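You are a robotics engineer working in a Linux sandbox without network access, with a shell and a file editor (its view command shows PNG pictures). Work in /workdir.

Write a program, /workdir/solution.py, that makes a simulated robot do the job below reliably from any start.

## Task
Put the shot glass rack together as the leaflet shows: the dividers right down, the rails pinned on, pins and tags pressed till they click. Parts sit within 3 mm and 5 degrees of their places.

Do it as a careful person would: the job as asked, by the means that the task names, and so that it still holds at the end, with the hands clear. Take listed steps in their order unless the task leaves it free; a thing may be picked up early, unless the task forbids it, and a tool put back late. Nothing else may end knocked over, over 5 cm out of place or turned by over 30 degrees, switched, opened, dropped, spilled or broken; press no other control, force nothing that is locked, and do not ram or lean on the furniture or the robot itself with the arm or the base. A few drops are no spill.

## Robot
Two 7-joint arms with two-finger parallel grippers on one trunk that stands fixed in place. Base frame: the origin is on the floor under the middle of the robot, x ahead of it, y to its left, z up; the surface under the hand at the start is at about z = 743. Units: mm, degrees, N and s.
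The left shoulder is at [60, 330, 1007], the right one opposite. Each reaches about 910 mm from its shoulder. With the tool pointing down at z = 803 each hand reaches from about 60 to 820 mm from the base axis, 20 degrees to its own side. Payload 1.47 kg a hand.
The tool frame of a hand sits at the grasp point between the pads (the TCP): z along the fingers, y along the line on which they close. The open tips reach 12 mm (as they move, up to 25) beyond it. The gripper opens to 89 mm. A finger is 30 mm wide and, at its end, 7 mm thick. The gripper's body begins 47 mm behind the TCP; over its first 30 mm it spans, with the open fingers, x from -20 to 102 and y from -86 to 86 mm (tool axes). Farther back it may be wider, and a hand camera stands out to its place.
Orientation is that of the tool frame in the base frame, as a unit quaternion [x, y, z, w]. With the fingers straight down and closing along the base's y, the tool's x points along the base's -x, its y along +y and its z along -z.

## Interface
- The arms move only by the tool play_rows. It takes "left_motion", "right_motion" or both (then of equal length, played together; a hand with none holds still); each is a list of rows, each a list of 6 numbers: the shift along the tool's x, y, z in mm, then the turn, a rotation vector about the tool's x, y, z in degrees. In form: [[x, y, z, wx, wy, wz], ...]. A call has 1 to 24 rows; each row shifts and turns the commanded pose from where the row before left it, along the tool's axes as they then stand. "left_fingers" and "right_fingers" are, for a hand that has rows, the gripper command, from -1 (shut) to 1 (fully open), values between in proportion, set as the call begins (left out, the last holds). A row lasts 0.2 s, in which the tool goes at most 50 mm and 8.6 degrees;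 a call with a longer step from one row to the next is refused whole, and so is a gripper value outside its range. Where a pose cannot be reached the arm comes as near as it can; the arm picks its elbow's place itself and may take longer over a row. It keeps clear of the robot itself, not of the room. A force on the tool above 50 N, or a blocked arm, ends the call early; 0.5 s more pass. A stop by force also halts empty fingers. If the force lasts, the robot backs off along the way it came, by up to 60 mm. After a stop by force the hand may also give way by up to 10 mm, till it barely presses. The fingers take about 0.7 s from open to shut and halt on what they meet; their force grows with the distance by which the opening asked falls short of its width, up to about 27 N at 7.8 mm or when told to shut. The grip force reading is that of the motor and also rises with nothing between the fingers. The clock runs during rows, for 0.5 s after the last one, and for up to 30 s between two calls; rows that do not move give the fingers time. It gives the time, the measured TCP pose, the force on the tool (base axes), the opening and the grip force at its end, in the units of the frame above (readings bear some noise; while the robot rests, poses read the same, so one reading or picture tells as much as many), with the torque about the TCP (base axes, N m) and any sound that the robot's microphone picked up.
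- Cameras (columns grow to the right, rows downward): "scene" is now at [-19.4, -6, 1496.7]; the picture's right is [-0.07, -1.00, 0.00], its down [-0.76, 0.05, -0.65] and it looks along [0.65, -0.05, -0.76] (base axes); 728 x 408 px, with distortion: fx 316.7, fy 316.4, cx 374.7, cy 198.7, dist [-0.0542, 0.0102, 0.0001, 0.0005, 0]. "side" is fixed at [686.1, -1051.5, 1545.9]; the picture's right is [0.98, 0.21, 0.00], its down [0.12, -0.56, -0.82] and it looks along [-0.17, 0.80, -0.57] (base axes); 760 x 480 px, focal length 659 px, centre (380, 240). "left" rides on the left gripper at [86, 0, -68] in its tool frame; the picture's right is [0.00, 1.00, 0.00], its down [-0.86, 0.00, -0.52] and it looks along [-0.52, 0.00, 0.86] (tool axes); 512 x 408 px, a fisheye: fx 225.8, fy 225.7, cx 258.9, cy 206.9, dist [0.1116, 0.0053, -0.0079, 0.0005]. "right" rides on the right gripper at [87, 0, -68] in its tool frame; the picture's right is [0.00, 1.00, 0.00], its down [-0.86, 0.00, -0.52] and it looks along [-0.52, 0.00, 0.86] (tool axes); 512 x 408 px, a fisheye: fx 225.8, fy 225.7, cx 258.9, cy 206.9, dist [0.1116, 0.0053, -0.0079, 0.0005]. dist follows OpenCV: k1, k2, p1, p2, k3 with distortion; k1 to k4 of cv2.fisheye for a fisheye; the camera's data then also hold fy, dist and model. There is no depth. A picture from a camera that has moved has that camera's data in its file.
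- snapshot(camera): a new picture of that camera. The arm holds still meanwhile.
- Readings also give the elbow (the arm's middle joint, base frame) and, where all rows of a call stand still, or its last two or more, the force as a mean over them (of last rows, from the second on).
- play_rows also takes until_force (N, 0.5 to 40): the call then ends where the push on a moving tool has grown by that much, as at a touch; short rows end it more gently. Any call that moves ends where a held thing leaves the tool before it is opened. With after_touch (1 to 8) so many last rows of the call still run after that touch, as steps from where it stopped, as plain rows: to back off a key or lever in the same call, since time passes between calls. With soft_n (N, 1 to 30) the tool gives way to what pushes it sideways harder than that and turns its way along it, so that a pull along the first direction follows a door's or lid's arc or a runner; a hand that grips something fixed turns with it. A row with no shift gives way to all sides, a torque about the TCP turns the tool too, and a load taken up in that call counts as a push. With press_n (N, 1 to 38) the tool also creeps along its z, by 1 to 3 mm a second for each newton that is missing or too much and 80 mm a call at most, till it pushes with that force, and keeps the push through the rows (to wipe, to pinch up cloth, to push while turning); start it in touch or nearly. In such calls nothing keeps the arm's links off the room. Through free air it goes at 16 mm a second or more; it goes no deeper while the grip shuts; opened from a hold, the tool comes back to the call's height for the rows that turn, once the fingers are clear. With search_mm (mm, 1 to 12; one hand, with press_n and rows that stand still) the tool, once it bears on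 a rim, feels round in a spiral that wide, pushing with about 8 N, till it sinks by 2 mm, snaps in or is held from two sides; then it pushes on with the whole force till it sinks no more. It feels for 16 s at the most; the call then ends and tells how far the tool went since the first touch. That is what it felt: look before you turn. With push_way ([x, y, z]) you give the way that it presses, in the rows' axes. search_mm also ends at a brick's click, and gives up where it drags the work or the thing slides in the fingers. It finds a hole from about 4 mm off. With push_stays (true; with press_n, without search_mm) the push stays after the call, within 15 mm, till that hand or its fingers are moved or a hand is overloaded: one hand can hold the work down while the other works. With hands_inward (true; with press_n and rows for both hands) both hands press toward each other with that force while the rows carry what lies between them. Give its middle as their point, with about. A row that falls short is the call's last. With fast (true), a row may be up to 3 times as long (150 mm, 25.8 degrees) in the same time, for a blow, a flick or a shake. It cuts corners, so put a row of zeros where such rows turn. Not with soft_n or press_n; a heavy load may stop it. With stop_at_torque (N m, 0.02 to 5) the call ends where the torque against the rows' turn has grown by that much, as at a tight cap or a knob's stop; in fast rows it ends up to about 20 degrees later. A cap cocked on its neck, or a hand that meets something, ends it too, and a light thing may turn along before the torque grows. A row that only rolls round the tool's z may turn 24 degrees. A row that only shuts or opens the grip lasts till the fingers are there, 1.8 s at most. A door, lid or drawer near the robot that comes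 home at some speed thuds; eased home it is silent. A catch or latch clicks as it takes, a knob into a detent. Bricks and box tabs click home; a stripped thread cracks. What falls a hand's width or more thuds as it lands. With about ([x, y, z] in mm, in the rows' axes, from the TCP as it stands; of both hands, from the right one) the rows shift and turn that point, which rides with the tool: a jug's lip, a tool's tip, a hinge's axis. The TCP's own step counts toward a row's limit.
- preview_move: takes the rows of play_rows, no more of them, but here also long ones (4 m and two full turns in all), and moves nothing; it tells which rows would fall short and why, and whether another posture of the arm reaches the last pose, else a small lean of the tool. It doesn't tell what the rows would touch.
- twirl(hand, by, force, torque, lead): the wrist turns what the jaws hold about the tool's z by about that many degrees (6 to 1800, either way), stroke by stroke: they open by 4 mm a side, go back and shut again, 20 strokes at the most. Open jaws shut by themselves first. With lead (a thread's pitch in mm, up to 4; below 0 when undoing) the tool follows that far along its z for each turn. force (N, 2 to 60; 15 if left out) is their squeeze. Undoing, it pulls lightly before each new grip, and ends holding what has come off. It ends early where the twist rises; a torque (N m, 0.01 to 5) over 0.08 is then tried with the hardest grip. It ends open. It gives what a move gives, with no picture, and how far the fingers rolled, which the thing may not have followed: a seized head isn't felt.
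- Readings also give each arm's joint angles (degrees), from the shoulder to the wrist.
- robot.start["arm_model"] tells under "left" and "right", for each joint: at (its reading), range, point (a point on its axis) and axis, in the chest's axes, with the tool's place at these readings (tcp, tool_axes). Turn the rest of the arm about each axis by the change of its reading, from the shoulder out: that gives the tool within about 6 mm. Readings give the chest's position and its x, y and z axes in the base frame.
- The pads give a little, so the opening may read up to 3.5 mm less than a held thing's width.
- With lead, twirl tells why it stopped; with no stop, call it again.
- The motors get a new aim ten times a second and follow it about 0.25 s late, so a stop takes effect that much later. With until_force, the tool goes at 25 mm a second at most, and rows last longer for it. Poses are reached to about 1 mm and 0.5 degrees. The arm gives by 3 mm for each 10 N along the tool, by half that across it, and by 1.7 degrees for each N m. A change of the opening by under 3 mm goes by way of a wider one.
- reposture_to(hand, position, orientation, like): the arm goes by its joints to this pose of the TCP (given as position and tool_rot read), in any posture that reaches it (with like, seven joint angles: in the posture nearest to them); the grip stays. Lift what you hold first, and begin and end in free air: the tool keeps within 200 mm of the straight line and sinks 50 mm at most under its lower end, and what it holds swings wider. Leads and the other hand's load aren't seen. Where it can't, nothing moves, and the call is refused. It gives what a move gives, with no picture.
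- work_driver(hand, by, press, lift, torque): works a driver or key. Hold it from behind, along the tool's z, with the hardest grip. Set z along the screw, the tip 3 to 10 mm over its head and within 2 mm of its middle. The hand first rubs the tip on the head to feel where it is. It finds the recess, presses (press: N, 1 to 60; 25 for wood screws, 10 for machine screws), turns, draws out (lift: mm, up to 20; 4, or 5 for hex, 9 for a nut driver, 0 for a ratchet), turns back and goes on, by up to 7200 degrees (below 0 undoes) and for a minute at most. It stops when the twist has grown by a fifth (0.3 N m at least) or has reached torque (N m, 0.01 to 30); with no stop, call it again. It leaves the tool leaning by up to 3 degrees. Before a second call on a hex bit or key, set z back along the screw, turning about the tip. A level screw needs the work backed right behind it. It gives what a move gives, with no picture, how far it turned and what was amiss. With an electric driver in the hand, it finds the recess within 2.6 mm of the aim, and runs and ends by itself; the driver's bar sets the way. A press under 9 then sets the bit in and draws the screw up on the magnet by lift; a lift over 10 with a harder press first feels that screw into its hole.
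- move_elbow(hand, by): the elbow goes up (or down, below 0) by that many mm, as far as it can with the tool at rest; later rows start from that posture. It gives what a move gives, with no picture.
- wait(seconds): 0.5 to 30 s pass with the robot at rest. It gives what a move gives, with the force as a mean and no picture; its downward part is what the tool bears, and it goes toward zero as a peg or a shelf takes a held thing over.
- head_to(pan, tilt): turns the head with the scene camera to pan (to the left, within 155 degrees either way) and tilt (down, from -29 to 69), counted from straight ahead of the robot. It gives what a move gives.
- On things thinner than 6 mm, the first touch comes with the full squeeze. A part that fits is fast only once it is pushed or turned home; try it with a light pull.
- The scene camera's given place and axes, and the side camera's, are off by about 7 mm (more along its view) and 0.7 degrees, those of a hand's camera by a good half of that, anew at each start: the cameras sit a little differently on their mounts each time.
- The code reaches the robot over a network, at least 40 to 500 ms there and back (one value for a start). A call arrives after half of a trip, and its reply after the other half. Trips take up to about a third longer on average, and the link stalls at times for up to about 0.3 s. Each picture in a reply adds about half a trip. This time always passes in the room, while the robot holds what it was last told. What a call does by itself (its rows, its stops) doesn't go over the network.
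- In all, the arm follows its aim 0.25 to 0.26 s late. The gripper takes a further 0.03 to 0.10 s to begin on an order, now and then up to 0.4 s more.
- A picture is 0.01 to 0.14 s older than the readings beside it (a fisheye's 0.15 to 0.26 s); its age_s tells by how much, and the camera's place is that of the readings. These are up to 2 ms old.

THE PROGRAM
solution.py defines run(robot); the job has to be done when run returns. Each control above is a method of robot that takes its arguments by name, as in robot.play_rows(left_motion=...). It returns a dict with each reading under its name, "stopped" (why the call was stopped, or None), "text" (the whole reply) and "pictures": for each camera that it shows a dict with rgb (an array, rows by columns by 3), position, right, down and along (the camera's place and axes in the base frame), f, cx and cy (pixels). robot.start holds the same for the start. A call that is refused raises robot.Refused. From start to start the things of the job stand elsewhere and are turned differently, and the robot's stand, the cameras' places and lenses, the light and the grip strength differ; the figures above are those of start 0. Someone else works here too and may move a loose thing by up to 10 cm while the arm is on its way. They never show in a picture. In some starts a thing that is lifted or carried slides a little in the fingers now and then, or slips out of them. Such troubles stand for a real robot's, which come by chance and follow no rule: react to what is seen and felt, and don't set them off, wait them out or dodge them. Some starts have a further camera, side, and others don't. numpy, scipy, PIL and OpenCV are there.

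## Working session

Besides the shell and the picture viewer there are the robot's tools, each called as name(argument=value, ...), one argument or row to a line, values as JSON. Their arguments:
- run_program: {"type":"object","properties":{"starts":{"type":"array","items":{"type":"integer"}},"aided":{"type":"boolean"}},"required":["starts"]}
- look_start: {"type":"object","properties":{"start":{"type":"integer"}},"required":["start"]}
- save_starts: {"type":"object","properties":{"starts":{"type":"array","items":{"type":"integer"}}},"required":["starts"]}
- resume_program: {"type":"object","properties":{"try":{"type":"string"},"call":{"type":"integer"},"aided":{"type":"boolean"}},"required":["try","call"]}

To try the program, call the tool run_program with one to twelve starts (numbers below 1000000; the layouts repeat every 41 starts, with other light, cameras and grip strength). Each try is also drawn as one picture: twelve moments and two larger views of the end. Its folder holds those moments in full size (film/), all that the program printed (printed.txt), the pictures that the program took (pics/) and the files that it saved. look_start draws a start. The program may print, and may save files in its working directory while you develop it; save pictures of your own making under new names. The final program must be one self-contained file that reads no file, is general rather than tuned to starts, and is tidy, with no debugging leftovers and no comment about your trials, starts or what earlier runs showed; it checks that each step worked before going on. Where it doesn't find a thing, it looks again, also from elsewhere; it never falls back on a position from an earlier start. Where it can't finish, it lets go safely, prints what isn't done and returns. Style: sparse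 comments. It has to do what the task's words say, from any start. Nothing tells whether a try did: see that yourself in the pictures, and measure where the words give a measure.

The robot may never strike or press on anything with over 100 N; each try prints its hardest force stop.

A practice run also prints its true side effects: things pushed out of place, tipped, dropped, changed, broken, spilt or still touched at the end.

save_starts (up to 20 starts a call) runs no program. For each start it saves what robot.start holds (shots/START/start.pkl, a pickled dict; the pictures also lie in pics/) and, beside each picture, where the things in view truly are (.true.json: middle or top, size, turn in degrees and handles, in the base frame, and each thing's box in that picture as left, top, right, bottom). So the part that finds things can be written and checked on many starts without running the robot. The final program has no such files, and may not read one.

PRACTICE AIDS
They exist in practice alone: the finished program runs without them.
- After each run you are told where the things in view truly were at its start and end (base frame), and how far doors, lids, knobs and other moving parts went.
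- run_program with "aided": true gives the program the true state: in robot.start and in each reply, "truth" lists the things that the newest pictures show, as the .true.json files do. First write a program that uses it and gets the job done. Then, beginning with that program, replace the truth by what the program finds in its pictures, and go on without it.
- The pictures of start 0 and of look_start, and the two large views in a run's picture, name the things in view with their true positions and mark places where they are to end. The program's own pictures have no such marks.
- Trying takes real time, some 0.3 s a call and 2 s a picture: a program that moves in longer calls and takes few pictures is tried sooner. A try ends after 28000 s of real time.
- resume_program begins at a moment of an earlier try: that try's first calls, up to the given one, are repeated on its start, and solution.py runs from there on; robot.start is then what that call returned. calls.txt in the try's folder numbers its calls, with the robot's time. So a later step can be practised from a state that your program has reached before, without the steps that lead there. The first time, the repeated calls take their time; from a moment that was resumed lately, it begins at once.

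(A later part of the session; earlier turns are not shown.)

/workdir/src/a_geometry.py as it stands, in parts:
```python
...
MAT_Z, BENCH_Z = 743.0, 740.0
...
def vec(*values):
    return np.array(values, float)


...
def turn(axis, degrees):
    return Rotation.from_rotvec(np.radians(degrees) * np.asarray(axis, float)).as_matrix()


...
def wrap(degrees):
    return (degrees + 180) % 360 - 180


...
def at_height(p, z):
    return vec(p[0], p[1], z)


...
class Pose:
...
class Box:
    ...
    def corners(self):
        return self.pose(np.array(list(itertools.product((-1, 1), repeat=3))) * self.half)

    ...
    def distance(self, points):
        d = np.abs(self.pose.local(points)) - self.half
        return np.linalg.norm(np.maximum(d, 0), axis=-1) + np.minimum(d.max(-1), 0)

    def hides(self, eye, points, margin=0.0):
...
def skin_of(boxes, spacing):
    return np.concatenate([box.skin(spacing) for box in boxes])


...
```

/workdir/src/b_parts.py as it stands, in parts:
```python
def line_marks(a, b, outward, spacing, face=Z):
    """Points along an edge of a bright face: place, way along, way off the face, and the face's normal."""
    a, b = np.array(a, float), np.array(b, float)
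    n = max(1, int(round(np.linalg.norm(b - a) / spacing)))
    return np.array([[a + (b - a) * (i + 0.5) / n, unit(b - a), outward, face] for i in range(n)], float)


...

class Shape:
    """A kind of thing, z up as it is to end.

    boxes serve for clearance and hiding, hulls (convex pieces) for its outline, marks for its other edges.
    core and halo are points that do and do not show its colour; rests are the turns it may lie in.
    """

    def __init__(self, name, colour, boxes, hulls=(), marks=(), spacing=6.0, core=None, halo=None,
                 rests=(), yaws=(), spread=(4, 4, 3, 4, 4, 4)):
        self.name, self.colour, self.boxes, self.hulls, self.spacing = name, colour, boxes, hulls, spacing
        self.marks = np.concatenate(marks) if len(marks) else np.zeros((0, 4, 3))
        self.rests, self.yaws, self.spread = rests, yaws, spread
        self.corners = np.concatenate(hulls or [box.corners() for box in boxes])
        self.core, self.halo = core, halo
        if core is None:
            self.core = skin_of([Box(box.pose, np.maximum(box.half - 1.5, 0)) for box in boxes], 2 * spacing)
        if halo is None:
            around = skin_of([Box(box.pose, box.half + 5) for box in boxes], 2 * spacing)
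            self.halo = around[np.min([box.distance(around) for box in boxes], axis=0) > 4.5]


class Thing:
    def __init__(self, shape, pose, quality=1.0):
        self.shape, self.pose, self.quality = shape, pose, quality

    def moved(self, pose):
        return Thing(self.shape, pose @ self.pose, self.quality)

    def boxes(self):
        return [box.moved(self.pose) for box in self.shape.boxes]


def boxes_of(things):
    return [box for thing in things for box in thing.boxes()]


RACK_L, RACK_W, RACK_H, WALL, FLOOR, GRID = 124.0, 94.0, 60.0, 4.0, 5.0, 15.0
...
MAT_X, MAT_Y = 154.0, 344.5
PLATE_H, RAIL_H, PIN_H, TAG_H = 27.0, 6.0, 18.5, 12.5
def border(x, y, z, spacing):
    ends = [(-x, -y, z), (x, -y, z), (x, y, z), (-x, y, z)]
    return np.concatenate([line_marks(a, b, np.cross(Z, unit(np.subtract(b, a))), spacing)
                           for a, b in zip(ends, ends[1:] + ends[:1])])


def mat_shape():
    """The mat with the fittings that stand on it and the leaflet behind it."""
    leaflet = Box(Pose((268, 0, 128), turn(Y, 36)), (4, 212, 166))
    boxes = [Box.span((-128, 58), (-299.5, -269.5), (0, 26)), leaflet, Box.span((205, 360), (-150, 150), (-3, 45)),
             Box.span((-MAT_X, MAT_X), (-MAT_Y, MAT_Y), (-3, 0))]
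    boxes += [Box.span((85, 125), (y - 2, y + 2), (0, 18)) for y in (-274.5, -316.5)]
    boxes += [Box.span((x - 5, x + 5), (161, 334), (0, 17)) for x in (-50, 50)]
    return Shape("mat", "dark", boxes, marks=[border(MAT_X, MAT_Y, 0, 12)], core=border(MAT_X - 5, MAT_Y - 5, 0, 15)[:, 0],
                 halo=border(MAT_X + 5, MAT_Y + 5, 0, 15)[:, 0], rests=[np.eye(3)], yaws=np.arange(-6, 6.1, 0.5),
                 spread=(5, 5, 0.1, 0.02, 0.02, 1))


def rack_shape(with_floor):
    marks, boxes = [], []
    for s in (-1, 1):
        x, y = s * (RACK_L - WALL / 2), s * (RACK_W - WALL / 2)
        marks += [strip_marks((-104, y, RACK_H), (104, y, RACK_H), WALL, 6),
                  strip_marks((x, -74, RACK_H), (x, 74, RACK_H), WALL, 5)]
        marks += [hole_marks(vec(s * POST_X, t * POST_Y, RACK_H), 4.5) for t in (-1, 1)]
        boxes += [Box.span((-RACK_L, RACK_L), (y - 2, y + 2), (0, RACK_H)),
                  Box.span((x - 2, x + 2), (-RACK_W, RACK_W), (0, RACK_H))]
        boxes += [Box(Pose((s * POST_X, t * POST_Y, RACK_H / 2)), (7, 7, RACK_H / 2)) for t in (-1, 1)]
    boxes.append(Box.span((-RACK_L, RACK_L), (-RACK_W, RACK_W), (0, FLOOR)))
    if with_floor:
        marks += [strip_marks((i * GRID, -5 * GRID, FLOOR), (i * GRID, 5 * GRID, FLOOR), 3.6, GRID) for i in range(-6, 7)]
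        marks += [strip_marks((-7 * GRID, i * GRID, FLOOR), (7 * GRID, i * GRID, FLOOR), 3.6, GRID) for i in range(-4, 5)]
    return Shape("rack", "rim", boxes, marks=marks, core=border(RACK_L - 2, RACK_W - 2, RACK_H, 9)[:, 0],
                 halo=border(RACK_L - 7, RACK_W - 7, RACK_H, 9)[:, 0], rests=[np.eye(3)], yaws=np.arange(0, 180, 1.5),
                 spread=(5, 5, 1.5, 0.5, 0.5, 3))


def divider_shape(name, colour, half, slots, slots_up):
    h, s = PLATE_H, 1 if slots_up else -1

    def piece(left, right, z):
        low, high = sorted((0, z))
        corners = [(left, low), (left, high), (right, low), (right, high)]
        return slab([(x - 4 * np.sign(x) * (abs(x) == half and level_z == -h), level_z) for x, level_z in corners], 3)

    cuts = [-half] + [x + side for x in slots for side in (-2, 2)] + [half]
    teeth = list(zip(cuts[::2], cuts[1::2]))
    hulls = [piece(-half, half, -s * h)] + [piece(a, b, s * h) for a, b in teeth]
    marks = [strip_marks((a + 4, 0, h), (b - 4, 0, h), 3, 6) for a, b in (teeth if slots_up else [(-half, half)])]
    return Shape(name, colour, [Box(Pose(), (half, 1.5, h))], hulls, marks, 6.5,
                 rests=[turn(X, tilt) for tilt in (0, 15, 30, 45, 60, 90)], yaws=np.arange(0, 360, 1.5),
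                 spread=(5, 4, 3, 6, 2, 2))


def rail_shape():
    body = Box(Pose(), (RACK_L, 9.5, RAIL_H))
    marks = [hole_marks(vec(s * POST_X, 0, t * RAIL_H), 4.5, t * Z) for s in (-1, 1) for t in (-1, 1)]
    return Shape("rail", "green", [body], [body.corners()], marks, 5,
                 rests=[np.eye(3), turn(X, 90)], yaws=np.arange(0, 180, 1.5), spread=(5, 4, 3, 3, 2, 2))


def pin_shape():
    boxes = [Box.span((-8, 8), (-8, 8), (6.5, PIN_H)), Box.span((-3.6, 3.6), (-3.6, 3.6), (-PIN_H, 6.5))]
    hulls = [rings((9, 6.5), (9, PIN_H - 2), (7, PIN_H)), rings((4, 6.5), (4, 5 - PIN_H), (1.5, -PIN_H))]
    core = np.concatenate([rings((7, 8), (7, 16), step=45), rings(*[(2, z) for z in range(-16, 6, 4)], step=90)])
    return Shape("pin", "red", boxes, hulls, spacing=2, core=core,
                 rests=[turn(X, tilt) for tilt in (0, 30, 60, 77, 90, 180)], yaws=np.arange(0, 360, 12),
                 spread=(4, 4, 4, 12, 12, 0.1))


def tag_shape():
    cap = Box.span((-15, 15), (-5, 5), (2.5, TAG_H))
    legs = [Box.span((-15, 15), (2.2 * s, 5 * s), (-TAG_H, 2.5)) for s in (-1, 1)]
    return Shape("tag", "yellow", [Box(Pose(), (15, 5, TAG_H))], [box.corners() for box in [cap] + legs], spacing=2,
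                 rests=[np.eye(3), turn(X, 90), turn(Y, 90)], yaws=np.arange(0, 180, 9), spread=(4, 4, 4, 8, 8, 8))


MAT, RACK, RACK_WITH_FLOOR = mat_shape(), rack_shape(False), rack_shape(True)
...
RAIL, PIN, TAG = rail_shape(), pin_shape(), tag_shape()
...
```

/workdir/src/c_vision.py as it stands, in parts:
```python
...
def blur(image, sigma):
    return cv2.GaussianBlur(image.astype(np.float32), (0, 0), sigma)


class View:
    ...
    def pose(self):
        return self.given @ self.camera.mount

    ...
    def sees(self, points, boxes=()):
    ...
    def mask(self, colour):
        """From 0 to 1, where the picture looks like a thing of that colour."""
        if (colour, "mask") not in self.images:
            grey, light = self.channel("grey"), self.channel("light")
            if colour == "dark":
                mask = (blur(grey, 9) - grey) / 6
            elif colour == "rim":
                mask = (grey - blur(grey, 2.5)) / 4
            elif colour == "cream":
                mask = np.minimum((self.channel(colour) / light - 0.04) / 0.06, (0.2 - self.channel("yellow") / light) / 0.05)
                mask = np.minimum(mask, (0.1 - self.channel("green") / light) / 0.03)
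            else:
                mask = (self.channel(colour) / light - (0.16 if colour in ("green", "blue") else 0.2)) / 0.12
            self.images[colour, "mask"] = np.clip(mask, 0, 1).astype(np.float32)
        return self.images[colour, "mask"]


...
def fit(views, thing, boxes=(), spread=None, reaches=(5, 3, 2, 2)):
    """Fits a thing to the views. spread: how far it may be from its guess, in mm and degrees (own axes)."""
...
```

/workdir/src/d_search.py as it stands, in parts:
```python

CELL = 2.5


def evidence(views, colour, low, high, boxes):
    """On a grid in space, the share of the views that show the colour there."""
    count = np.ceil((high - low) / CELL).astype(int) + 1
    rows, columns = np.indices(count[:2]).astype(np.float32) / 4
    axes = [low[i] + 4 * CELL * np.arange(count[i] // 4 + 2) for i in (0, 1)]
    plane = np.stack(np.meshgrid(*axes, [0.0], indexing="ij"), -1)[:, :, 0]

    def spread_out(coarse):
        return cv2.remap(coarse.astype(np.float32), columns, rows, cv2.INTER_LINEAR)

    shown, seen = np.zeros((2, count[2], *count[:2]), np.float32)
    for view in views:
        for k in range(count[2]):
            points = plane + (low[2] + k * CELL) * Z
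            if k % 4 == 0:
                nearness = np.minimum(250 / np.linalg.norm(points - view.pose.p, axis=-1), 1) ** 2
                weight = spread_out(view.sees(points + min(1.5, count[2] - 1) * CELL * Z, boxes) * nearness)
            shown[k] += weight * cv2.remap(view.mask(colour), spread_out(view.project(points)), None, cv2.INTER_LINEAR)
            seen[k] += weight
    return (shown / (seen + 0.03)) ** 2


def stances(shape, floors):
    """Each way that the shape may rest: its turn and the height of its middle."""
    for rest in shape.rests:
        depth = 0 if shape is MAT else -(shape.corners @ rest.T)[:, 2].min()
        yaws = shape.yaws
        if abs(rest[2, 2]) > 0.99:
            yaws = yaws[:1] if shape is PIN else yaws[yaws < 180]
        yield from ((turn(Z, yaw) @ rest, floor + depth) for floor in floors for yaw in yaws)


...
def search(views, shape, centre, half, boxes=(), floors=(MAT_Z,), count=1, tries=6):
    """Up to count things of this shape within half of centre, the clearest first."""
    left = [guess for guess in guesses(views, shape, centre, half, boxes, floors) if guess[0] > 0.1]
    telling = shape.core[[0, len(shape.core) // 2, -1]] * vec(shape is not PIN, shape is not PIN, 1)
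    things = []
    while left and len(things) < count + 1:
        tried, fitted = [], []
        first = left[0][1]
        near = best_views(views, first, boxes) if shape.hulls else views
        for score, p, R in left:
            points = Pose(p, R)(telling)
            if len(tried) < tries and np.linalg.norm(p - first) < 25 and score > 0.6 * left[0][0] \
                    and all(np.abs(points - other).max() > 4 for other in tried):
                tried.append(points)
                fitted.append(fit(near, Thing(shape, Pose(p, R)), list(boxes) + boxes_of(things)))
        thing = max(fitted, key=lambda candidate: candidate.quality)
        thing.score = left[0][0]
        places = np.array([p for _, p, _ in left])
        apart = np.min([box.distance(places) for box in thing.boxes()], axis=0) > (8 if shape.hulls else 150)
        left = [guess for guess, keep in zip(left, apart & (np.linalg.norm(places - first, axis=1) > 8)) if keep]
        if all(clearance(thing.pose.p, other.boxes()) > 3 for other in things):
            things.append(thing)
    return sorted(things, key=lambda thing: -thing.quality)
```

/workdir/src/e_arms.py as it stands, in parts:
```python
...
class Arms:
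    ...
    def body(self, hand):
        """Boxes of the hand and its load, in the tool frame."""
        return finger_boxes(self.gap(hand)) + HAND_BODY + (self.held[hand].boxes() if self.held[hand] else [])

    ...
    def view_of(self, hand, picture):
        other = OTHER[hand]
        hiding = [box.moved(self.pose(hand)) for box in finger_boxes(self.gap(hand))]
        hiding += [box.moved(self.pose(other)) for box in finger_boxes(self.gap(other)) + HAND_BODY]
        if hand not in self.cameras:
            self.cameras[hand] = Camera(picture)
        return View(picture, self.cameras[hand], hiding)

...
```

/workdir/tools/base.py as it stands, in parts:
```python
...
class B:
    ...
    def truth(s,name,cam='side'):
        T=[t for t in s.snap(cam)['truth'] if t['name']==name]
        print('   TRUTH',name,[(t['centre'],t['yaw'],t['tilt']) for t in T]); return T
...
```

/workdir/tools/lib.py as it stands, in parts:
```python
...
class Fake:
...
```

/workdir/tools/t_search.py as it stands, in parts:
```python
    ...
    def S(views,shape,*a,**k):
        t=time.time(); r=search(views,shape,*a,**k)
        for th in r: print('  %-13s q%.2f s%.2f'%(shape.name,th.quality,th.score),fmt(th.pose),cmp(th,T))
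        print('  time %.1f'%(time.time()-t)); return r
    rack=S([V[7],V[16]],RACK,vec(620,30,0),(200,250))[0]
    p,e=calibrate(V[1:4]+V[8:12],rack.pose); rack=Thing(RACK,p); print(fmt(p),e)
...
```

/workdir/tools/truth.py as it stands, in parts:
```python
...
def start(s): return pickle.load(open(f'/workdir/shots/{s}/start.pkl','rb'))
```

View /workdir/view/a.png

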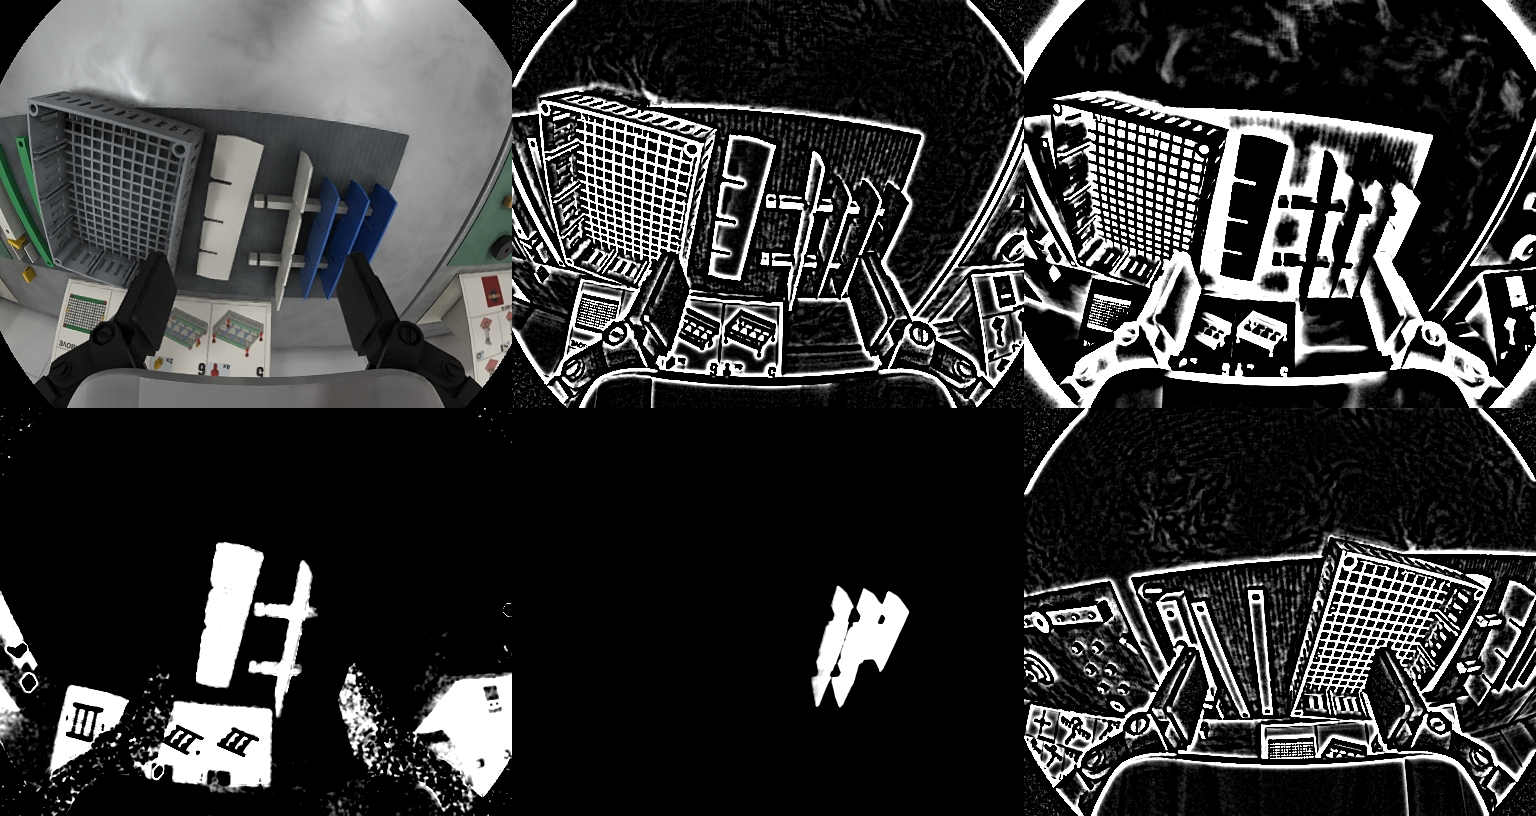

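```bash
cd /workdir && python3 - <<'E'
s=open('/workdir/src/c_vision.py').read()
s=s.replace('''                mask = (grey - blur(grey, 2.5)) / 4
''','''                mask = (cv2.morphologyEx(grey, cv2.MORPH_TOPHAT, np.ones((7, 7))) - 2) / 6
                mask = np.minimum(mask, 1 - self.mask("cream"))
            elif colour == "mesh":
                mask = blur(self.mask("rim"), 5) / 0.4 - 2 * blur(self.mask("cream"), 5)
''')
open('/workdir/src/c_vision.py','w').write(s)
s=open('/workdir/src/d_search.py').read()
s+='''

def meshes(views, centre, half):
    """Where the views show most of the rack's mesh."""
    low, high = at_height(centre - vec(*half, 0) - 80, MAT_Z + 25), at_height(centre + vec(*half, 0) + 80, MAT_Z + 25)
    density = cv2.blur(evidence(views, "mesh", low, high, ())[0], (65, 65), borderType=cv2.BORDER_CONSTANT)
    return low + CELL * vec(*np.unravel_index(np.argmax(blur(density, 6)), density.shape), 0)
'''
s=s.replace("np.linalg.norm(p - first) < 25 and","np.linalg.norm(p - first) < (25 if shape.hulls else 200) and")
open('/workdir/src/d_search.py','w').write(s)
E
python3 -c "
exec(open('tools/lib.py').read())
from tools.truth import *
for s in range(0,60):
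    d=start(s); A=Arms(Fake(d)); T=[t for t in truth(s) if t['name']=='shot glass rack'][0]
    if abs(d['left_position'][1])>300: continue
    v=A.view_of('left',d['pictures']['left'])
    c=meshes([v],vec(620,30,0),(200,250))
    r=search([v],RACK,c,(55,55),tries=12)
    print(s,np.round(c-T['centre'])[:2],['q%.2f s%.2f %s %.0f'%(t.quality,t.score,np.round(t.pose.p-T['centre']+30*Z),wrap(2*(t.pose.yaw-T['yaw']))/2) for t in r])
"
```

```text
0 [-36.  24.] ['q0.81 s0.41 [-3.  4. -1.] 0']
1 [-10.  10.] ['q0.58 s0.30 [-5. -4. -0.] 0']
2 [-9. 16.] ['q0.73 s0.37 [-2. -0. -2.] 0']
3 [-36.   8.] ['q0.89 s0.38 [-2. -4. -1.] 0']
4 [-10.  18.] ['q0.87 s0.52 [-4. -0.  1.] -1']
5 [-10.  12.] ['q0.91 s0.39 [-3. -0. -1.] -1']
6 [-38.   3.] ['q0.61 s0.28 [  8. -24.   0.] -90']
7 [-14.  13.] ['q0.74 s0.38 [-8. -4. -2.] 0']
8 [-16.  11.] ['q0.76 s0.34 [-8.  2. -1.] -0']
9 [-22.  18.] ['q0.59 s0.28 [ 26. -20.  -0.] -90']
10 [-8. 26.] ['q0.81 s0.60 [-7. -2.  2.] -1']
11 [-31.  -2.] ['q0.77 s0.35 [ 1.  5. -0.] -0']
13 [-11.  29.] ['q0.82 s0.31 [ 3. -2.  1.] 1']
14 [-10.  14.] ['q0.80 s0.26 [2. 3. 1.] -0']
16 [ -2. -10.] ['q0.80 s0.51 [ 4. -1. -0.] 0']
17 [-34.  10.] ['q0.86 s0.30 [ 2.  5. -0.] -0']
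19 [-19.  10.] ['q0.59 s0.29 [-10. -22.  -0.] 89']
20 [-16.  40.] ['q0.66 s0.44 [-3. -4.  0.] 1']
22 [-40.  22.] ['q0.81 s0.28 [ 0.  8. -2.] 0']
23 [-24. -19.] ['q0.84 s0.37 [-3. -5. -1.] 0']
24 [-36.  -8.] ['q0.80 s0.52 [-5. -5.  1.] -0']
26 [-18.  10.] ['q0.69 s0.35 [-2.  4.  0.] -1']
27 [-12.  26.] ['q0.86 s0.33 [-2.  2. -3.] -0']
28 [-22.  -4.] ['q0.91 s0.52 [ 3. -0.  1.] 0']
29 [-37.  -4.] ['q0.80 s0.35 [-1. -4.  2.] 0']
31 [-14.  18.] ['q0.51 s0.34 [ -4. -22.   1.] 90']
34 [ 4. 24.] ['q0.79 s0.37 [ 3. -2.  1.] 1']
35 [-1. 24.] ['q0.86 s0.47 [ 3. -5.  2.] -1']
37 [-18.  -0.] ['q0.90 s0.46 [ 1. -1.  4.] 0']
38 [-3. 16.] ['q0.68 s0.49 [ 7. -8.  0.] -0']
39 [-38.  -8.] ['q0.87 s0.33 [-4.  1. -1.] 0']
40 [ 2. 34.] ['q0.81 s0.56 [ 3.  0. -0.] -0']
41 [-33.   4.] ['q0.91 s0.41 [-4. -4.  0.] 0']
42 [-12.  14.] ['q0.74 s0.34 [-2.  1. -1.] -1']
43 [-4. 16.] ['q0.88 s0.42 [ 2. -1. -0.] -0']
44 [-33.   8.] ['q0.62 s0.43 [ 0. -5. -0.] 1']
45 [-8. 36.] ['q0.76 s0.38 [ 5. -8. -0.] -0']
47 [-12.  -4.] ['q0.77 s0.41 [ 5.  3. -1.] 1']
48 [-6. 18.] ['q0.77 s0.56 [-0.  1.  0.] 1']
49 [-14.   8.] ['q0.86 s0.57 [-5. -1.  0.] 0']
50 [-10.  33.] ['q0.81 s0.38 [ 4. -0. -0.] -0']
51 [-0. 22.] ['q0.88 s0.57 [ 0. -1.  3.] 0']
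52 [-41. -12.] ['q0.89 s0.44 [-2. -6.  1.] -1']
53 [-34.  -2.] ['q0.86 s0.39 [-3. -5.  1.] 0']
54 [-24.  44.] ['q0.74 s0.33 [-4.  0. -1.] 0']
55 [-16.  12.] ['q0.71 s0.31 [-3. -1. -2.] -0']
57 [-24. -12.] ['q0.83 s0.37 [-2. -6. -2.] 0']
```

```bash
cd /workdir && sed -i 's/MAT_Z + 25/MAT_Z + 10/g' src/d_search.py && python3 - <<'E'
s=open('/workdir/tools/t_search.py').read()
s=s.replace("rack=S([V[7],V[16]],RACK,vec(620,30,0),(200,250))[0]","c=meshes([V[2]],vec(620,30,0),(200,250)); rack=S([V[2]],RACK,c,(45,45),floors=(739,743,747),tries=16)[0]")
open('/workdir/tools/t_search.py','w').write(s)
E
python3 tools/t_search.py 3,11 drp
```

```text
== 3
  rack          q0.82 s0.46 [582.9  -0.9 742.7] yaw 165.3 tilt 0.3 err [ -0.   2. -30.] true y165 t0
  time 0.9
[582.5  -2.9 743. ] yaw 165.0 tilt 0.0 0.22835555934392476
  mat           q0.64 s0.60 [617.9  19.4 743. ] yaw -0.1 tilt 0.0 
  time 1.0
  long divider  q0.36 s0.44 [796.9  37.  757.2] yaw 89.7 tilt 60.2 err [ 186. -104.   13.] true y-9 t90
  long divider  q0.30 s0.39 [780.4 116.7 770. ] yaw -90.5 tilt 17.7 err [169. -24.  26.] true y-9 t90
  long divider  q0.26 s0.45 [775.6  18.9 761.8] yaw -88.3 tilt 45.8 err [ 165. -122.   18.] true y-9 t90
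  time 12.4
  short divider q0.79 s0.62 [618.7 338.6 770.3] yaw -0.4 tilt 0.5 err [-0. -0.  0.] true y0 t0
  short divider q0.79 s0.27 [622.4 306.1 771.2] yaw -0.3 tilt 7.1 err [3. 3. 1.] true y0 t0
  short divider q0.74 s0.29 [615.6 296.5 771.8] yaw 179.6 tilt 13.7 err [-3. -7.  2.] true y0 t0
  short divider q0.74 s0.22 [622.5 278.3 773.5] yaw -0.3 tilt 25.4 err [ 4. 11.  3.] true y0 t0
  time 13.1
  rail          q0.68 s0.72 [ 617.8 -160.5  748.1] yaw 176.0 tilt 3.2 err [ 1.  2. -1.] true y-3 t0
  rail          q0.62 s0.79 [ 627.2 -220.2  748.8] yaw 4.1 tilt 1.6 err [ 0.  1. -0.] true y4 t0
  rail          q0.27 s0.19 [ 622.2 -199.1  747.8] yaw 15.4 tilt 0.2 err [-5. 22. -1.] true y4 t0
  time 5.7
  pin           q0.79 s0.88 [ 686.1 -368.6  749.8] yaw 162.7 tilt 92.0 err [-1. -1.  1.] true y164 t90
  pin           q0.77 s0.83 [ 481.2 -293.1  752.6] yaw -5.8 tilt 90.1 err [-1.  1.  1.] true y-4 t90
  pin           q0.72 s0.82 [ 567.4 -370.1  752.8] yaw -56.0 tilt 88.9 err [-1.  2.  1.] true y-57 t90
  pin           q0.43 s0.61 [ 676.4 -502.6  756.1] yaw -168.0 tilt 56.1 err [ -11. -135.    7.] true y164 t90
  pin           q0.40 s0.64 [ 675.7 -448.1  756.3] yaw 167.0 tilt 27.5 err [-11. -80.   7.] true y164 t90
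  time 7.4
  tag           q0.78 s0.89 [ 692.5 -275.5  756.6] yaw 62.9 tilt 0.7 err [-1. -0.  2.] true y-26 t0
  tag           q0.63 s0.81 [ 799.8 -313.6  753. ] yaw -8.7 tilt 0.5 err [-1. -1.  1.] true y-99 t0
  time 3.3
== 11
  rack          q0.77 s0.35 [600.8 -66.4 741.8] yaw 5.7 tilt 0.2 err [ -0.  -3. -31.] true y6 t0
  time 1.3
[601.  -62.3 743. ] yaw 5.6 tilt 0.0 0.24701578987510214
  mat           q0.73 s0.75 [617.6 -78.9 743. ] yaw -0.1 tilt 0.0 
  time 1.1
  long divider  q0.57 s0.34 [607.7  62.  766.7] yaw -2.7 tilt 29.4 err [-0.  0. -0.] true y-3 t29
  long divider  q0.21 s0.38 [783.   16.  770.2] yaw -90.0 tilt 16.8 err [175. -46.   3.] true y-3 t29
  long divider  q0.21 s0.44 [803.8 -59.7 767.3] yaw 90.1 tilt 29.1 err [ 196. -122.    0.] true y-3 t29
  time 12.1
  short divider q0.87 s0.53 [629.1 240.1 770.3] yaw 179.9 tilt 0.1 err [-1.  1.  0.] true y0 t0
  short divider q0.85 s0.54 [619.4 167.5 770. ] yaw 0.2 tilt 0.9 err [0. 0. 0.] true y0 t0
  short divider q0.82 s0.60 [619.1 204.  770.5] yaw 0.2 tilt 0.0 err [0. 1. 0.] true y0 t0
  short divider q0.35 s0.27 [639.3 224.  756.1] yaw 179.8 tilt 47.5 err [  9. -15. -14.] true y0 t0
  time 11.9
  rail          q0.89 s0.90 [ 608.3 -303.   749.1] yaw 0.4 tilt 1.3 err [-1.  1.  0.] true y0 t0
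  rail          q0.79 s0.81 [ 614.  -254.6  749.4] yaw 175.5 tilt 6.0 err [-1.  1.  0.] true y-5 t0
  rail          q0.33 s0.23 [ 611.5 -273.8  749.1] yaw 165.8 tilt 0.5 err [ -4. -18.   0.] true y-5 t0
  time 5.1
  pin           q0.95 s0.92 [ 654.8 -409.3  752.4] yaw 76.1 tilt 90.5 err [-1.  1.  0.] true y75 t90
  pin           q0.90 s0.85 [ 506.  -452.3  747.2] yaw 120.7 tilt 74.8 err [-1.  1.  0.] true y111 t77
  pin           q0.88 s0.82 [ 549.8 -392.5  750.2] yaw -68.2 tilt 76.2 err [-0.  1.  0.] true y-86 t77
  pin           q0.81 s0.80 [ 654.  -344.   762.9] yaw 0.1 tilt 6.2 err [-1.  1. -0.] true y37 t7
  pin           q0.67 s0.72 [ 678.2 -555.2  747.6] yaw -172.6 tilt 61.3 err [  22. -145.   -4.] true y75 t90
  time 6.3
  tag           q0.84 s0.74 [ 831.2 -421.4  751.9] yaw 121.7 tilt 2.1 err [ 0.  1. -0.] true y31 t0
  tag           q0.63 s0.31 [ 704.8 -447.8  758.4] yaw -82.9 tilt 89.8 err [-2.  4.  6.] true y96 t0
  tag           q0.55 s0.86 [ 706.5 -457.   748. ] yaw 1.6 tilt 94.3 err [-1. -5. -4.] true y96 t0
  time 3.6/workdir/src/d_search.py:58: RuntimeWarning: Mean of empty slice.
  scores = values[starts + core @ strides].mean(1) - 0.8 * values[starts + halo @ strides].mean(1)
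numpy/_core/_methods.py:136: RuntimeWarning: invalid value encountered in divide
  ret = um.true_divide(
```

```bash
cd /workdir && python3 - <<'E'
s=open('/workdir/src/c_vision.py').read()
s=s.replace('''            elif colour == "rim":
                mask = (cv2.morphologyEx(grey, cv2.MORPH_TOPHAT, np.ones((7, 7))) - 2) / 6
                mask = np.minimum(mask, 1 - self.mask("cream"))
''','''            elif colour == "ridge":
                mask = (cv2.morphologyEx(grey, cv2.MORPH_TOPHAT, np.ones((7, 7))) - 2) / 6
            elif colour == "rim":
                mask = np.minimum(self.mask("ridge"), 1 - self.mask("cream"))
''')
open('/workdir/src/c_vision.py','w').write(s)

s=open('/workdir/src/b_parts.py').read()
a=s.index('class Shape:'); b=s.index('class Thing:')
s=s[:a]+'''class Shape:
    """A kind of thing, z up as it is to end.

    boxes serve for clearance and hiding, hulls (convex pieces) for its outline, marks for its other edges.
    clues are (mask, points, weight) for the search; rests are the turns it may lie in, the usual ones first.
    """

    def __init__(self, name, colour, boxes, clues, rests, yaws, spread, hulls=(), marks=(), spacing=6.0):
        self.name, self.colour, self.boxes, self.clues = name, colour, boxes, clues
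        self.rests, self.yaws, self.spread, self.hulls, self.spacing = rests, yaws, spread, hulls, spacing
        self.marks = np.concatenate(marks) if len(marks) else np.zeros((0, 4, 3))
        self.corners = np.concatenate(hulls or [box.corners() for box in boxes])


def filled(colour, boxes, spacing, core=None):
    """Clues that a thing is of this colour and that the air round it is not."""
    if core is None:
        core = skin_of([Box(box.pose, np.maximum(box.half - 1.5, 0)) for box in boxes], spacing)
    around = skin_of([Box(box.pose, box.half + 5) for box in boxes], spacing)
    return [(colour, core, 1.0), (colour, around[np.min([box.distance(around) for box in boxes], axis=0) > 4.5], -0.8)]


'''+s[b:]
s=s.replace('''    return Shape("mat", "dark", boxes, marks=[border(MAT_X, MAT_Y, 0, 12)], core=border(MAT_X - 5, MAT_Y - 5, 0, 15)[:, 0],
                 halo=border(MAT_X + 5, MAT_Y + 5, 0, 15)[:, 0], rests=[np.eye(3)], yaws=np.arange(-6, 6.1, 0.5),
                 spread=(5, 5, 0.1, 0.02, 0.02, 1))''','''    clues = [("dark", border(MAT_X - 5 * s, MAT_Y - 5 * s, 0, 15)[:, 0], s) for s in (1, -1)]
    return Shape("mat", "grey", boxes, clues, [[np.eye(3)]], np.arange(-6, 6.1, 0.5), (5, 5, 0.1, 0.02, 0.02, 1),
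                 marks=[border(MAT_X, MAT_Y, 0, 12)])''')
s=s.replace('''    return Shape("rack", "rim", boxes, marks=marks, core=border(RACK_L - 2, RACK_W - 2, RACK_H, 9)[:, 0],
                 halo=border(RACK_L - 7, RACK_W - 7, RACK_H, 9)[:, 0], rests=[np.eye(3)], yaws=np.arange(0, 180, 1.5),
                 spread=(5, 5, 1.5, 0.5, 0.5, 3))''','''    clues = [("rim", border(RACK_L - inset, RACK_W - inset, RACK_H, 9)[:, 0], weight) for inset, weight in ((2, 1), (7, -0.8))]
    return Shape("rack", "grey", boxes, clues, [[np.eye(3)]], np.arange(0, 180, 1.5), (5, 5, 1.5, 0.5, 0.5, 3), marks=marks)''')
s=s.replace('''    return Shape(name, colour, [Box(Pose(), (half, 1.5, h))], hulls, marks, 6.5,
                 rests=[turn(X, tilt) for tilt in (0, 15, 30, 45, 60, 90)], yaws=np.arange(0, 360, 1.5),
                 spread=(5, 4, 3, 6, 2, 2))''','''    boxes = [Box(Pose(), (half, 1.5, h))]
    clues = filled(colour, boxes, 14) + [("ridge", line_marks((-half, 0, h), (half, 0, h), Y, 6)[:, 0], 0.5)]
    rests = [[np.eye(3)], [turn(X, 90)], [turn(X, tilt) for tilt in (15, 30, 45, 60)]]
    return Shape(name, colour, boxes, clues, rests, np.arange(0, 360, 1.5), (5, 4, 3, 4, 2, 2), hulls, marks)''')
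s=s.replace('''    return Shape("rail", "green", [body], [body.corners()], marks, 5,
                 rests=[np.eye(3), turn(X, 90)], yaws=np.arange(0, 180, 1.5), spread=(5, 4, 3, 3, 2, 2))''','''    return Shape("rail", "green", [body], filled("green", [body], 12), [[np.eye(3)], [turn(X, 90)]],
                 np.arange(0, 180, 1.5), (5, 4, 3, 0.7, 2, 2), [body.corners()], marks, 5)''')
s=s.replace('''    return Shape("pin", "red", boxes, hulls, spacing=2, core=core,
                 rests=[turn(X, tilt) for tilt in (0, 30, 60, 77, 90, 180)], yaws=np.arange(0, 360, 12),
                 spread=(4, 4, 4, 12, 12, 0.1))''','''    return Shape("pin", "red", boxes, filled("red", boxes, 5, core), [[turn(X, tilt) for tilt in (0, 30, 60, 77, 90, 180)]],
                 np.arange(0, 360, 12), (4, 4, 4, 12, 12, 0.1), hulls, spacing=2)''')
s=s.replace('''    return Shape("tag", "yellow", [Box(Pose(), (15, 5, TAG_H))], [box.corners() for box in [cap] + legs], spacing=2,
                 rests=[np.eye(3), turn(X, 90), turn(Y, 90)], yaws=np.arange(0, 180, 9), spread=(4, 4, 4, 8, 8, 8))''','''    boxes = [Box(Pose(), (15, 5, TAG_H))]
    return Shape("tag", "yellow", boxes, filled("yellow", boxes, 5), [[np.eye(3), turn(X, 90), turn(Y, 90)]],
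                 np.arange(0, 180, 9), (4, 4, 4, 8, 8, 8), [box.corners() for box in [cap] + legs], spacing=2)''')
open('/workdir/src/b_parts.py','w').write(s)

s=open('/workdir/src/d_search.py').read()
a=s.index('def stances('); b=s.index('def meshes(')
s=s[:a]+'''def stances(shape, rests, floors):
    """Each way that the shape may rest: which rest, its turn and the height of its origin."""
    for index, rest in enumerate(rests):
        depth = -(shape.corners @ rest.T)[:, 2].min() if shape.hulls else 0
        yaws = shape.yaws
        if abs(rest[2, 2]) > 0.99:
            yaws = yaws[:1] if shape is PIN else yaws[yaws < 180]
        yield from ((index, turn(Z, yaw) @ rest, floor + depth) for floor in floors for yaw in yaws)


def guesses(views, shape, ways, centre, half, boxes):
    """Score, rest, place and turn of the poses that match the shape's clues, best first."""
    core = shape.clues[0][1]
    heights = np.array([(core @ R.T)[:, 2] + z for _, R, z in ways])
    margin = int(max(np.linalg.norm(points, axis=1).max() for _, points, _ in shape.clues) / CELL) + 2
    reach = vec(*half, 0) + margin * CELL
    low, high = at_height(centre - reach, heights.min()), at_height(centre + reach, heights.max())
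    grids = {mask: evidence(views, mask, low, high, boxes) for mask in {clue[0] for clue in shape.clues}}
    grid = grids[shape.clues[0][0]]
    rows, columns = np.array(grid.shape[1:]) - 2 * margin
    strides, found = np.array([grid.shape[2], 1, grid[0].size]), []
    for rest, R, z in ways:
        def cells_of(points):
            cells = np.round((points @ R.T + (z - low[2]) * Z) / CELL).astype(int) + (margin, margin, 0)
            return cells[(cells[:, 2] >= 0) & (cells[:, 2] < len(grid))]

        inner = cells_of(core)
        rough = sum(grid[k, i:i + rows, j:j + columns] for i, j, k in inner[::len(inner) // 9]).ravel()
        places = np.flatnonzero(rough > max(1.5, 0.4 * rough.max()))
        if len(places) > 1000:
            places = places[np.argpartition(rough[places], -1000)[-1000:]]
        starts, scores = (places // columns * strides[0] + places % columns)[:, None], np.zeros(len(places))
        for mask, points, weight in shape.clues:
            cells = cells_of(points)
            cells = cells[(cells[:, 2] >= inner[:, 2].min() - 1) & (cells[:, 2] <= inner[:, 2].max() + 1)]
            scores += weight * grids[mask].ravel()[starts + cells @ strides].sum(1) / max(len(cells), 1)
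        for best in np.argsort(-scores)[:60]:
            cell = vec(places[best] // columns + margin, places[best] % columns + margin, 0)
            found.append((float(scores[best]), rest, at_height(low + CELL * cell, z), R))
    return sorted([guess for guess in found if guess[0] > 0.15], key=lambda guess: -guess[0])


def best_views(views, point, boxes=(), count=4):
    around = point + 12 * np.r_[np.eye(3), -np.eye(3)[:2]]
    worth = [view.sees(around, boxes).mean() / np.linalg.norm(view.pose.p - point) for view in views]
    return [views[i] for i in np.argsort(worth)[::-1][:count] if worth[i] > 0]


def unlike(shape, left, count):
    """The best of the guesses round the first one that differ from each other."""
    ends = np.eye(3)[2 if shape is PIN else 0] * np.abs(shape.corners).max() * vec(-1, 1)[:, None]
    chosen = []
    for score, rest, p, R in left:
        if len(chosen) == count or score < 0.5 * left[0][0]:
            break
        same = [other for other in chosen if other[0] == rest]
        if np.linalg.norm(p - left[0][2]) < (20 if shape.hulls else 200) and len(same) < (2 if shape.hulls else count) \\
                and all(np.abs(Pose(p, R)(ends) - pose(ends)).max() > 5 for _, pose in same):
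            chosen.append((rest, Pose(p, R)))
    return [pose for _, pose in chosen]


def apart(thing, others):
    inside = thing.pose(thing.shape.clues[0][1])
    return all(np.mean(np.min([box.distance(inside) for box in other.boxes()], axis=0) < 3) < 0.25 for other in others)


def search(views, shape, centre, half, boxes=(), floors=(MAT_Z,), count=1, known=()):
    """Up to count things of this shape within half of centre that are not known yet, the clearest first."""
    things = []
    for rests in shape.rests:
        left = guesses(views, shape, list(stances(shape, rests, floors)), centre, half, boxes)
        for _ in range(count + 4):
            places = np.array([guess[2] for guess in left]).reshape(-1, 3)
            free = np.ones(len(left), bool)
            for box in boxes_of(list(known) + [thing for thing in things if thing.quality > CLEAR]):
                free &= box.distance(places) > 7
            left, places = [guess for guess, keep in zip(left, free) if keep], places[free]
            if not left:
                break
            near = best_views(views, places[0], boxes) if shape.hulls else views
            hiding = list(boxes) + boxes_of([thing for thing in things if thing.quality > CLEAR])
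            for pose in unlike(shape, left, 6 if shape.hulls else 16) if near else ():
                thing = fit(near, Thing(shape, pose), hiding)
                if not shape.hulls or thing.pose(shape.corners)[:, 2].min() > BENCH_Z - 3.5:
                    things.append(thing)
                    thing.score = left[0][0]
            left = [guess for guess, far in zip(left, np.linalg.norm(places - places[0], axis=1) > 10) if far]
            ranked, things = sorted(things, key=lambda thing: -thing.quality), []
            for thing in ranked:
                if apart(thing, things + list(known)):
                    things.append(thing)
            if not shape.hulls:
                return things[:1]
        if len(things) >= count and things[count - 1].quality > CLEAR:
            break
    return things[:count + 1]


'''+s[b:]
s=s.replace("CELL = 2.5\n","CELL = 2.5\nCLEAR = 0.5\n")
s=s.replace('''                weight = spread_out(view.sees(points + min(1.5, count[2] - 1) * CELL * Z, boxes) * nearness)
''','''                middle = points + min(1.5, count[2] - 1) * CELL * Z
                visible = view.sees(middle, boxes)
                if colour == "cream":
                    for box in boxes:
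                        visible &= ~(box.cream and box.hides(view.pose.p, 4 * middle - 3 * view.pose.p, 8))
                weight = spread_out(visible * nearness)
''').replace("visible &= ~(box.cream and box.hides(view.pose.p, 4 * middle - 3 * view.pose.p, 8))","if box.half.max() > 200:\n                            visible &= ~box.hides(view.pose.p, 4 * middle - 3 * view.pose.p, 8)")
open('/workdir/src/d_search.py','w').write(s)
s=open('/workdir/tools/t_search.py').read()
s=s.replace(",tries=16","")
open('/workdir/tools/t_search.py','w').write(s)
E
python3 tools/t_search.py 3,11,7,12,22,37 d 2>&1 | cut -c1-120
```

```text
== 3
  rack          q0.82 s0.46 [582.9  -0.9 742.7] yaw 165.3 tilt 0.3 err [ -0.   2. -30.] true y165 t0
  time 1.1
[582.5  -2.9 743. ] yaw 165.0 tilt 0.0 0.22835555934392476
  mat           q0.64 s0.58 [618.   19.4 743. ] yaw -0.2 tilt 0.0 
  time 1.4
  long divider  q0.60 s0.85 [612.  141.  745.1] yaw -9.3 tilt 89.3 err [ 1. -0.  1.] true y-9 t90
  long divider  q0.32 s0.33 [601.4 142.8 758. ] yaw -9.7 tilt 67.0 err [-10.   2.  14.] true y-9 t90
  long divider  q0.25 s0.32 [598.9 122.6 766.9] yaw 170.3 tilt 13.7 err [-12. -18.  23.] true y-9 t90
  time 28.8
  short divider q0.84 s0.92 [619.  302.8 771.1] yaw -0.3 tilt 0.3 err [ 0. -0.  1.] true y0 t0
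  short divider q0.78 s0.88 [618.9 266.8 770.8] yaw -0.3 tilt 0.3 err [-0. -0.  1.] true y0 t0
  short divider q0.64 s0.36 [644.5 338.5 771.4] yaw -0.3 tilt 0.3 err [26. -1.  1.] true y0 t0
  short divider q0.24 s0.24 [619.9 284.8 770.2] yaw 12.8 tilt 0.4 err [ 1. 18.  0.] true y0 t0
  time 8.3
== 11
  rack          q0.77 s0.35 [600.7 -66.4 742. ] yaw 5.7 tilt 0.2 err [ -0.  -3. -31.] true y6 t0
  time 1.7
[600.9 -62.3 743. ] yaw 5.6 tilt 0.0 0.24871913180558625
  mat           q0.73 s0.74 [617.6 -78.9 743. ] yaw -0.1 tilt 0.0 
  time 2.8
  long divider  q0.53 s0.45 [607.2  62.3 767.9] yaw -2.7 tilt 28.9 err [-1.  0.  1.] true y-3 t29
  long divider  q0.49 s0.35 [609.8  45.5 764.9] yaw 177.7 tilt 11.2 err [  2. -17.  -2.] true y-3 t29
  long divider  q0.39 s0.64 [613.4  49.  743.2] yaw -2.7 tilt 90.6 err [  5. -13. -24.] true y-3 t29
  time 35.2
  short divider q0.86 s0.85 [629.1 240.1 770.3] yaw -0.1 tilt 0.1 err [-1.  1.  0.] true y0 t0
  short divider q0.85 s0.95 [619.  167.4 770. ] yaw 0.2 tilt 1.0 err [-0.  0.  0.] true y0 t0
  short divider q0.82 s1.02 [619.2 204.  770.5] yaw 0.2 tilt 0.1 err [0. 1. 1.] true y0 t0
  short divider q0.21 s0.24 [631.2 221.2 770.2] yaw 13.7 tilt 0.8 err [  1. -18.   0.] true y0 t0
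  time 8.1
== 7
  rack          q0.80 s0.43 [621.8 119.  738.7] yaw 107.2 tilt 0.6 err [  3.   2. -34.] true y-73 t0
  time 1.5
[619.  117.1 743. ] yaw 106.5 tilt 0.0 0.3250906171139545
  mat           q0.45 s0.50 [618.5 117.7 743. ] yaw -0.4 tilt 0.0 
  time 2.5
  long divider  q0.60 s0.59 [620.5 330.4 770.3] yaw -0.8 tilt 0.5 err [ 2. -1.  0.] true y0 t0
  long divider  q0.58 s0.84 [619.1 294.8 770.3] yaw -0.8 tilt 0.0 err [ 0. -0.  0.] true y0 t0
  long divider  q0.20 s0.33 [620.9 311.9 771.6] yaw 9.1 tilt 0.3 err [ 2. 17.  2.] true y0 t0
  time 9.9
  short divider q0.71 s0.33 [621.8 439.  770.1] yaw -0.9 tilt 0.2 err [ 3. -0.  0.] true y0 t0
  short divider q0.63 s0.69 [665.4 401.8 770.8] yaw 6.7 tilt 0.4 err [ 3. -0. -0.] true y8 t0
  short divider q0.61 s0.65 [619.9 367.4 770.5] yaw -0.6 tilt 0.5 err [1. 0. 0.] true y0 t0
  short divider q0.20 s0.25 [681.9 394.3 769.5] yaw 17.8 tilt 1.4 err [20. -8. -2.] true y8 t0
  time 9.0
== 12
  rack          q0.79 s0.47 [600.4 153.3 742.7] yaw 176.5 tilt 0.1 err [  1.  -2. -30.] true y177 t0
  time 1.8
[598.7 153.8 743. ] yaw 176.7 tilt 0.0 0.28462814192284136
  mat           q0.70 s0.59 [617.8 118.1 743. ] yaw -0.1 tilt 0.0 
  time 2.8
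  long divider  q0.69 s0.61 [618.6 325.8 769.7] yaw 180.0 tilt 10.2 err [-0. -5. -0.] true y0 t0
  long divider  q0.68 s0.93 [618.7 294.2 770.4] yaw 0.1 tilt 0.2 err [-0. -1.  0.] true y0 t0
  long divider  q0.68 s0.45 [618.4 308.2 772.6] yaw -0.1 tilt 28.9 err [-1. 13.  3.] true y0 t0
  time 32.6
  short divider q0.85 s0.40 [606.4 408.9 771.3] yaw -0.2 tilt 13.0 err [3. 6. 1.] true y0 t0
  short divider q0.73 s0.42 [622.3 447.5 772.1] yaw -0.0 tilt 20.1 err [3. 9. 2.] true y0 t0
  short divider q0.66 s0.76 [619.3 366.8 770.6] yaw 0.1 tilt 0.4 err [ 0. -0.  1.] true y0 t0
  short divider q0.49 s0.36 [616.2 428.3 767.3] yaw 179.7 tilt 30.1 err [ -3. -11.  -3.] true y0 t0
  time 34.9
== 22
  rack          q0.78 s0.37 [616.7  59.6 738.6] yaw 173.4 tilt 0.2 err [ -0.  -5. -34.] true y-7 t0
  time 1.5
Traceback (most recent call last):
  File "/workdir/tools/t_search.py", line 15, in <module>
    p,e=calibrate(V[1:4]+V[8:12],rack.pose); rack=Thing(RACK,p); print(fmt(p),e)
        ~~~~~~~~~^^^^^^^^^^^^^^^^^^^^^^^^^^
  File "/workdir/src/c_vision.py", line 212, in calibrate
    raise Setback("the rack is not clear enough to check the cameras on")
Setback: the rack is not clear enough to check the cameras on
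```

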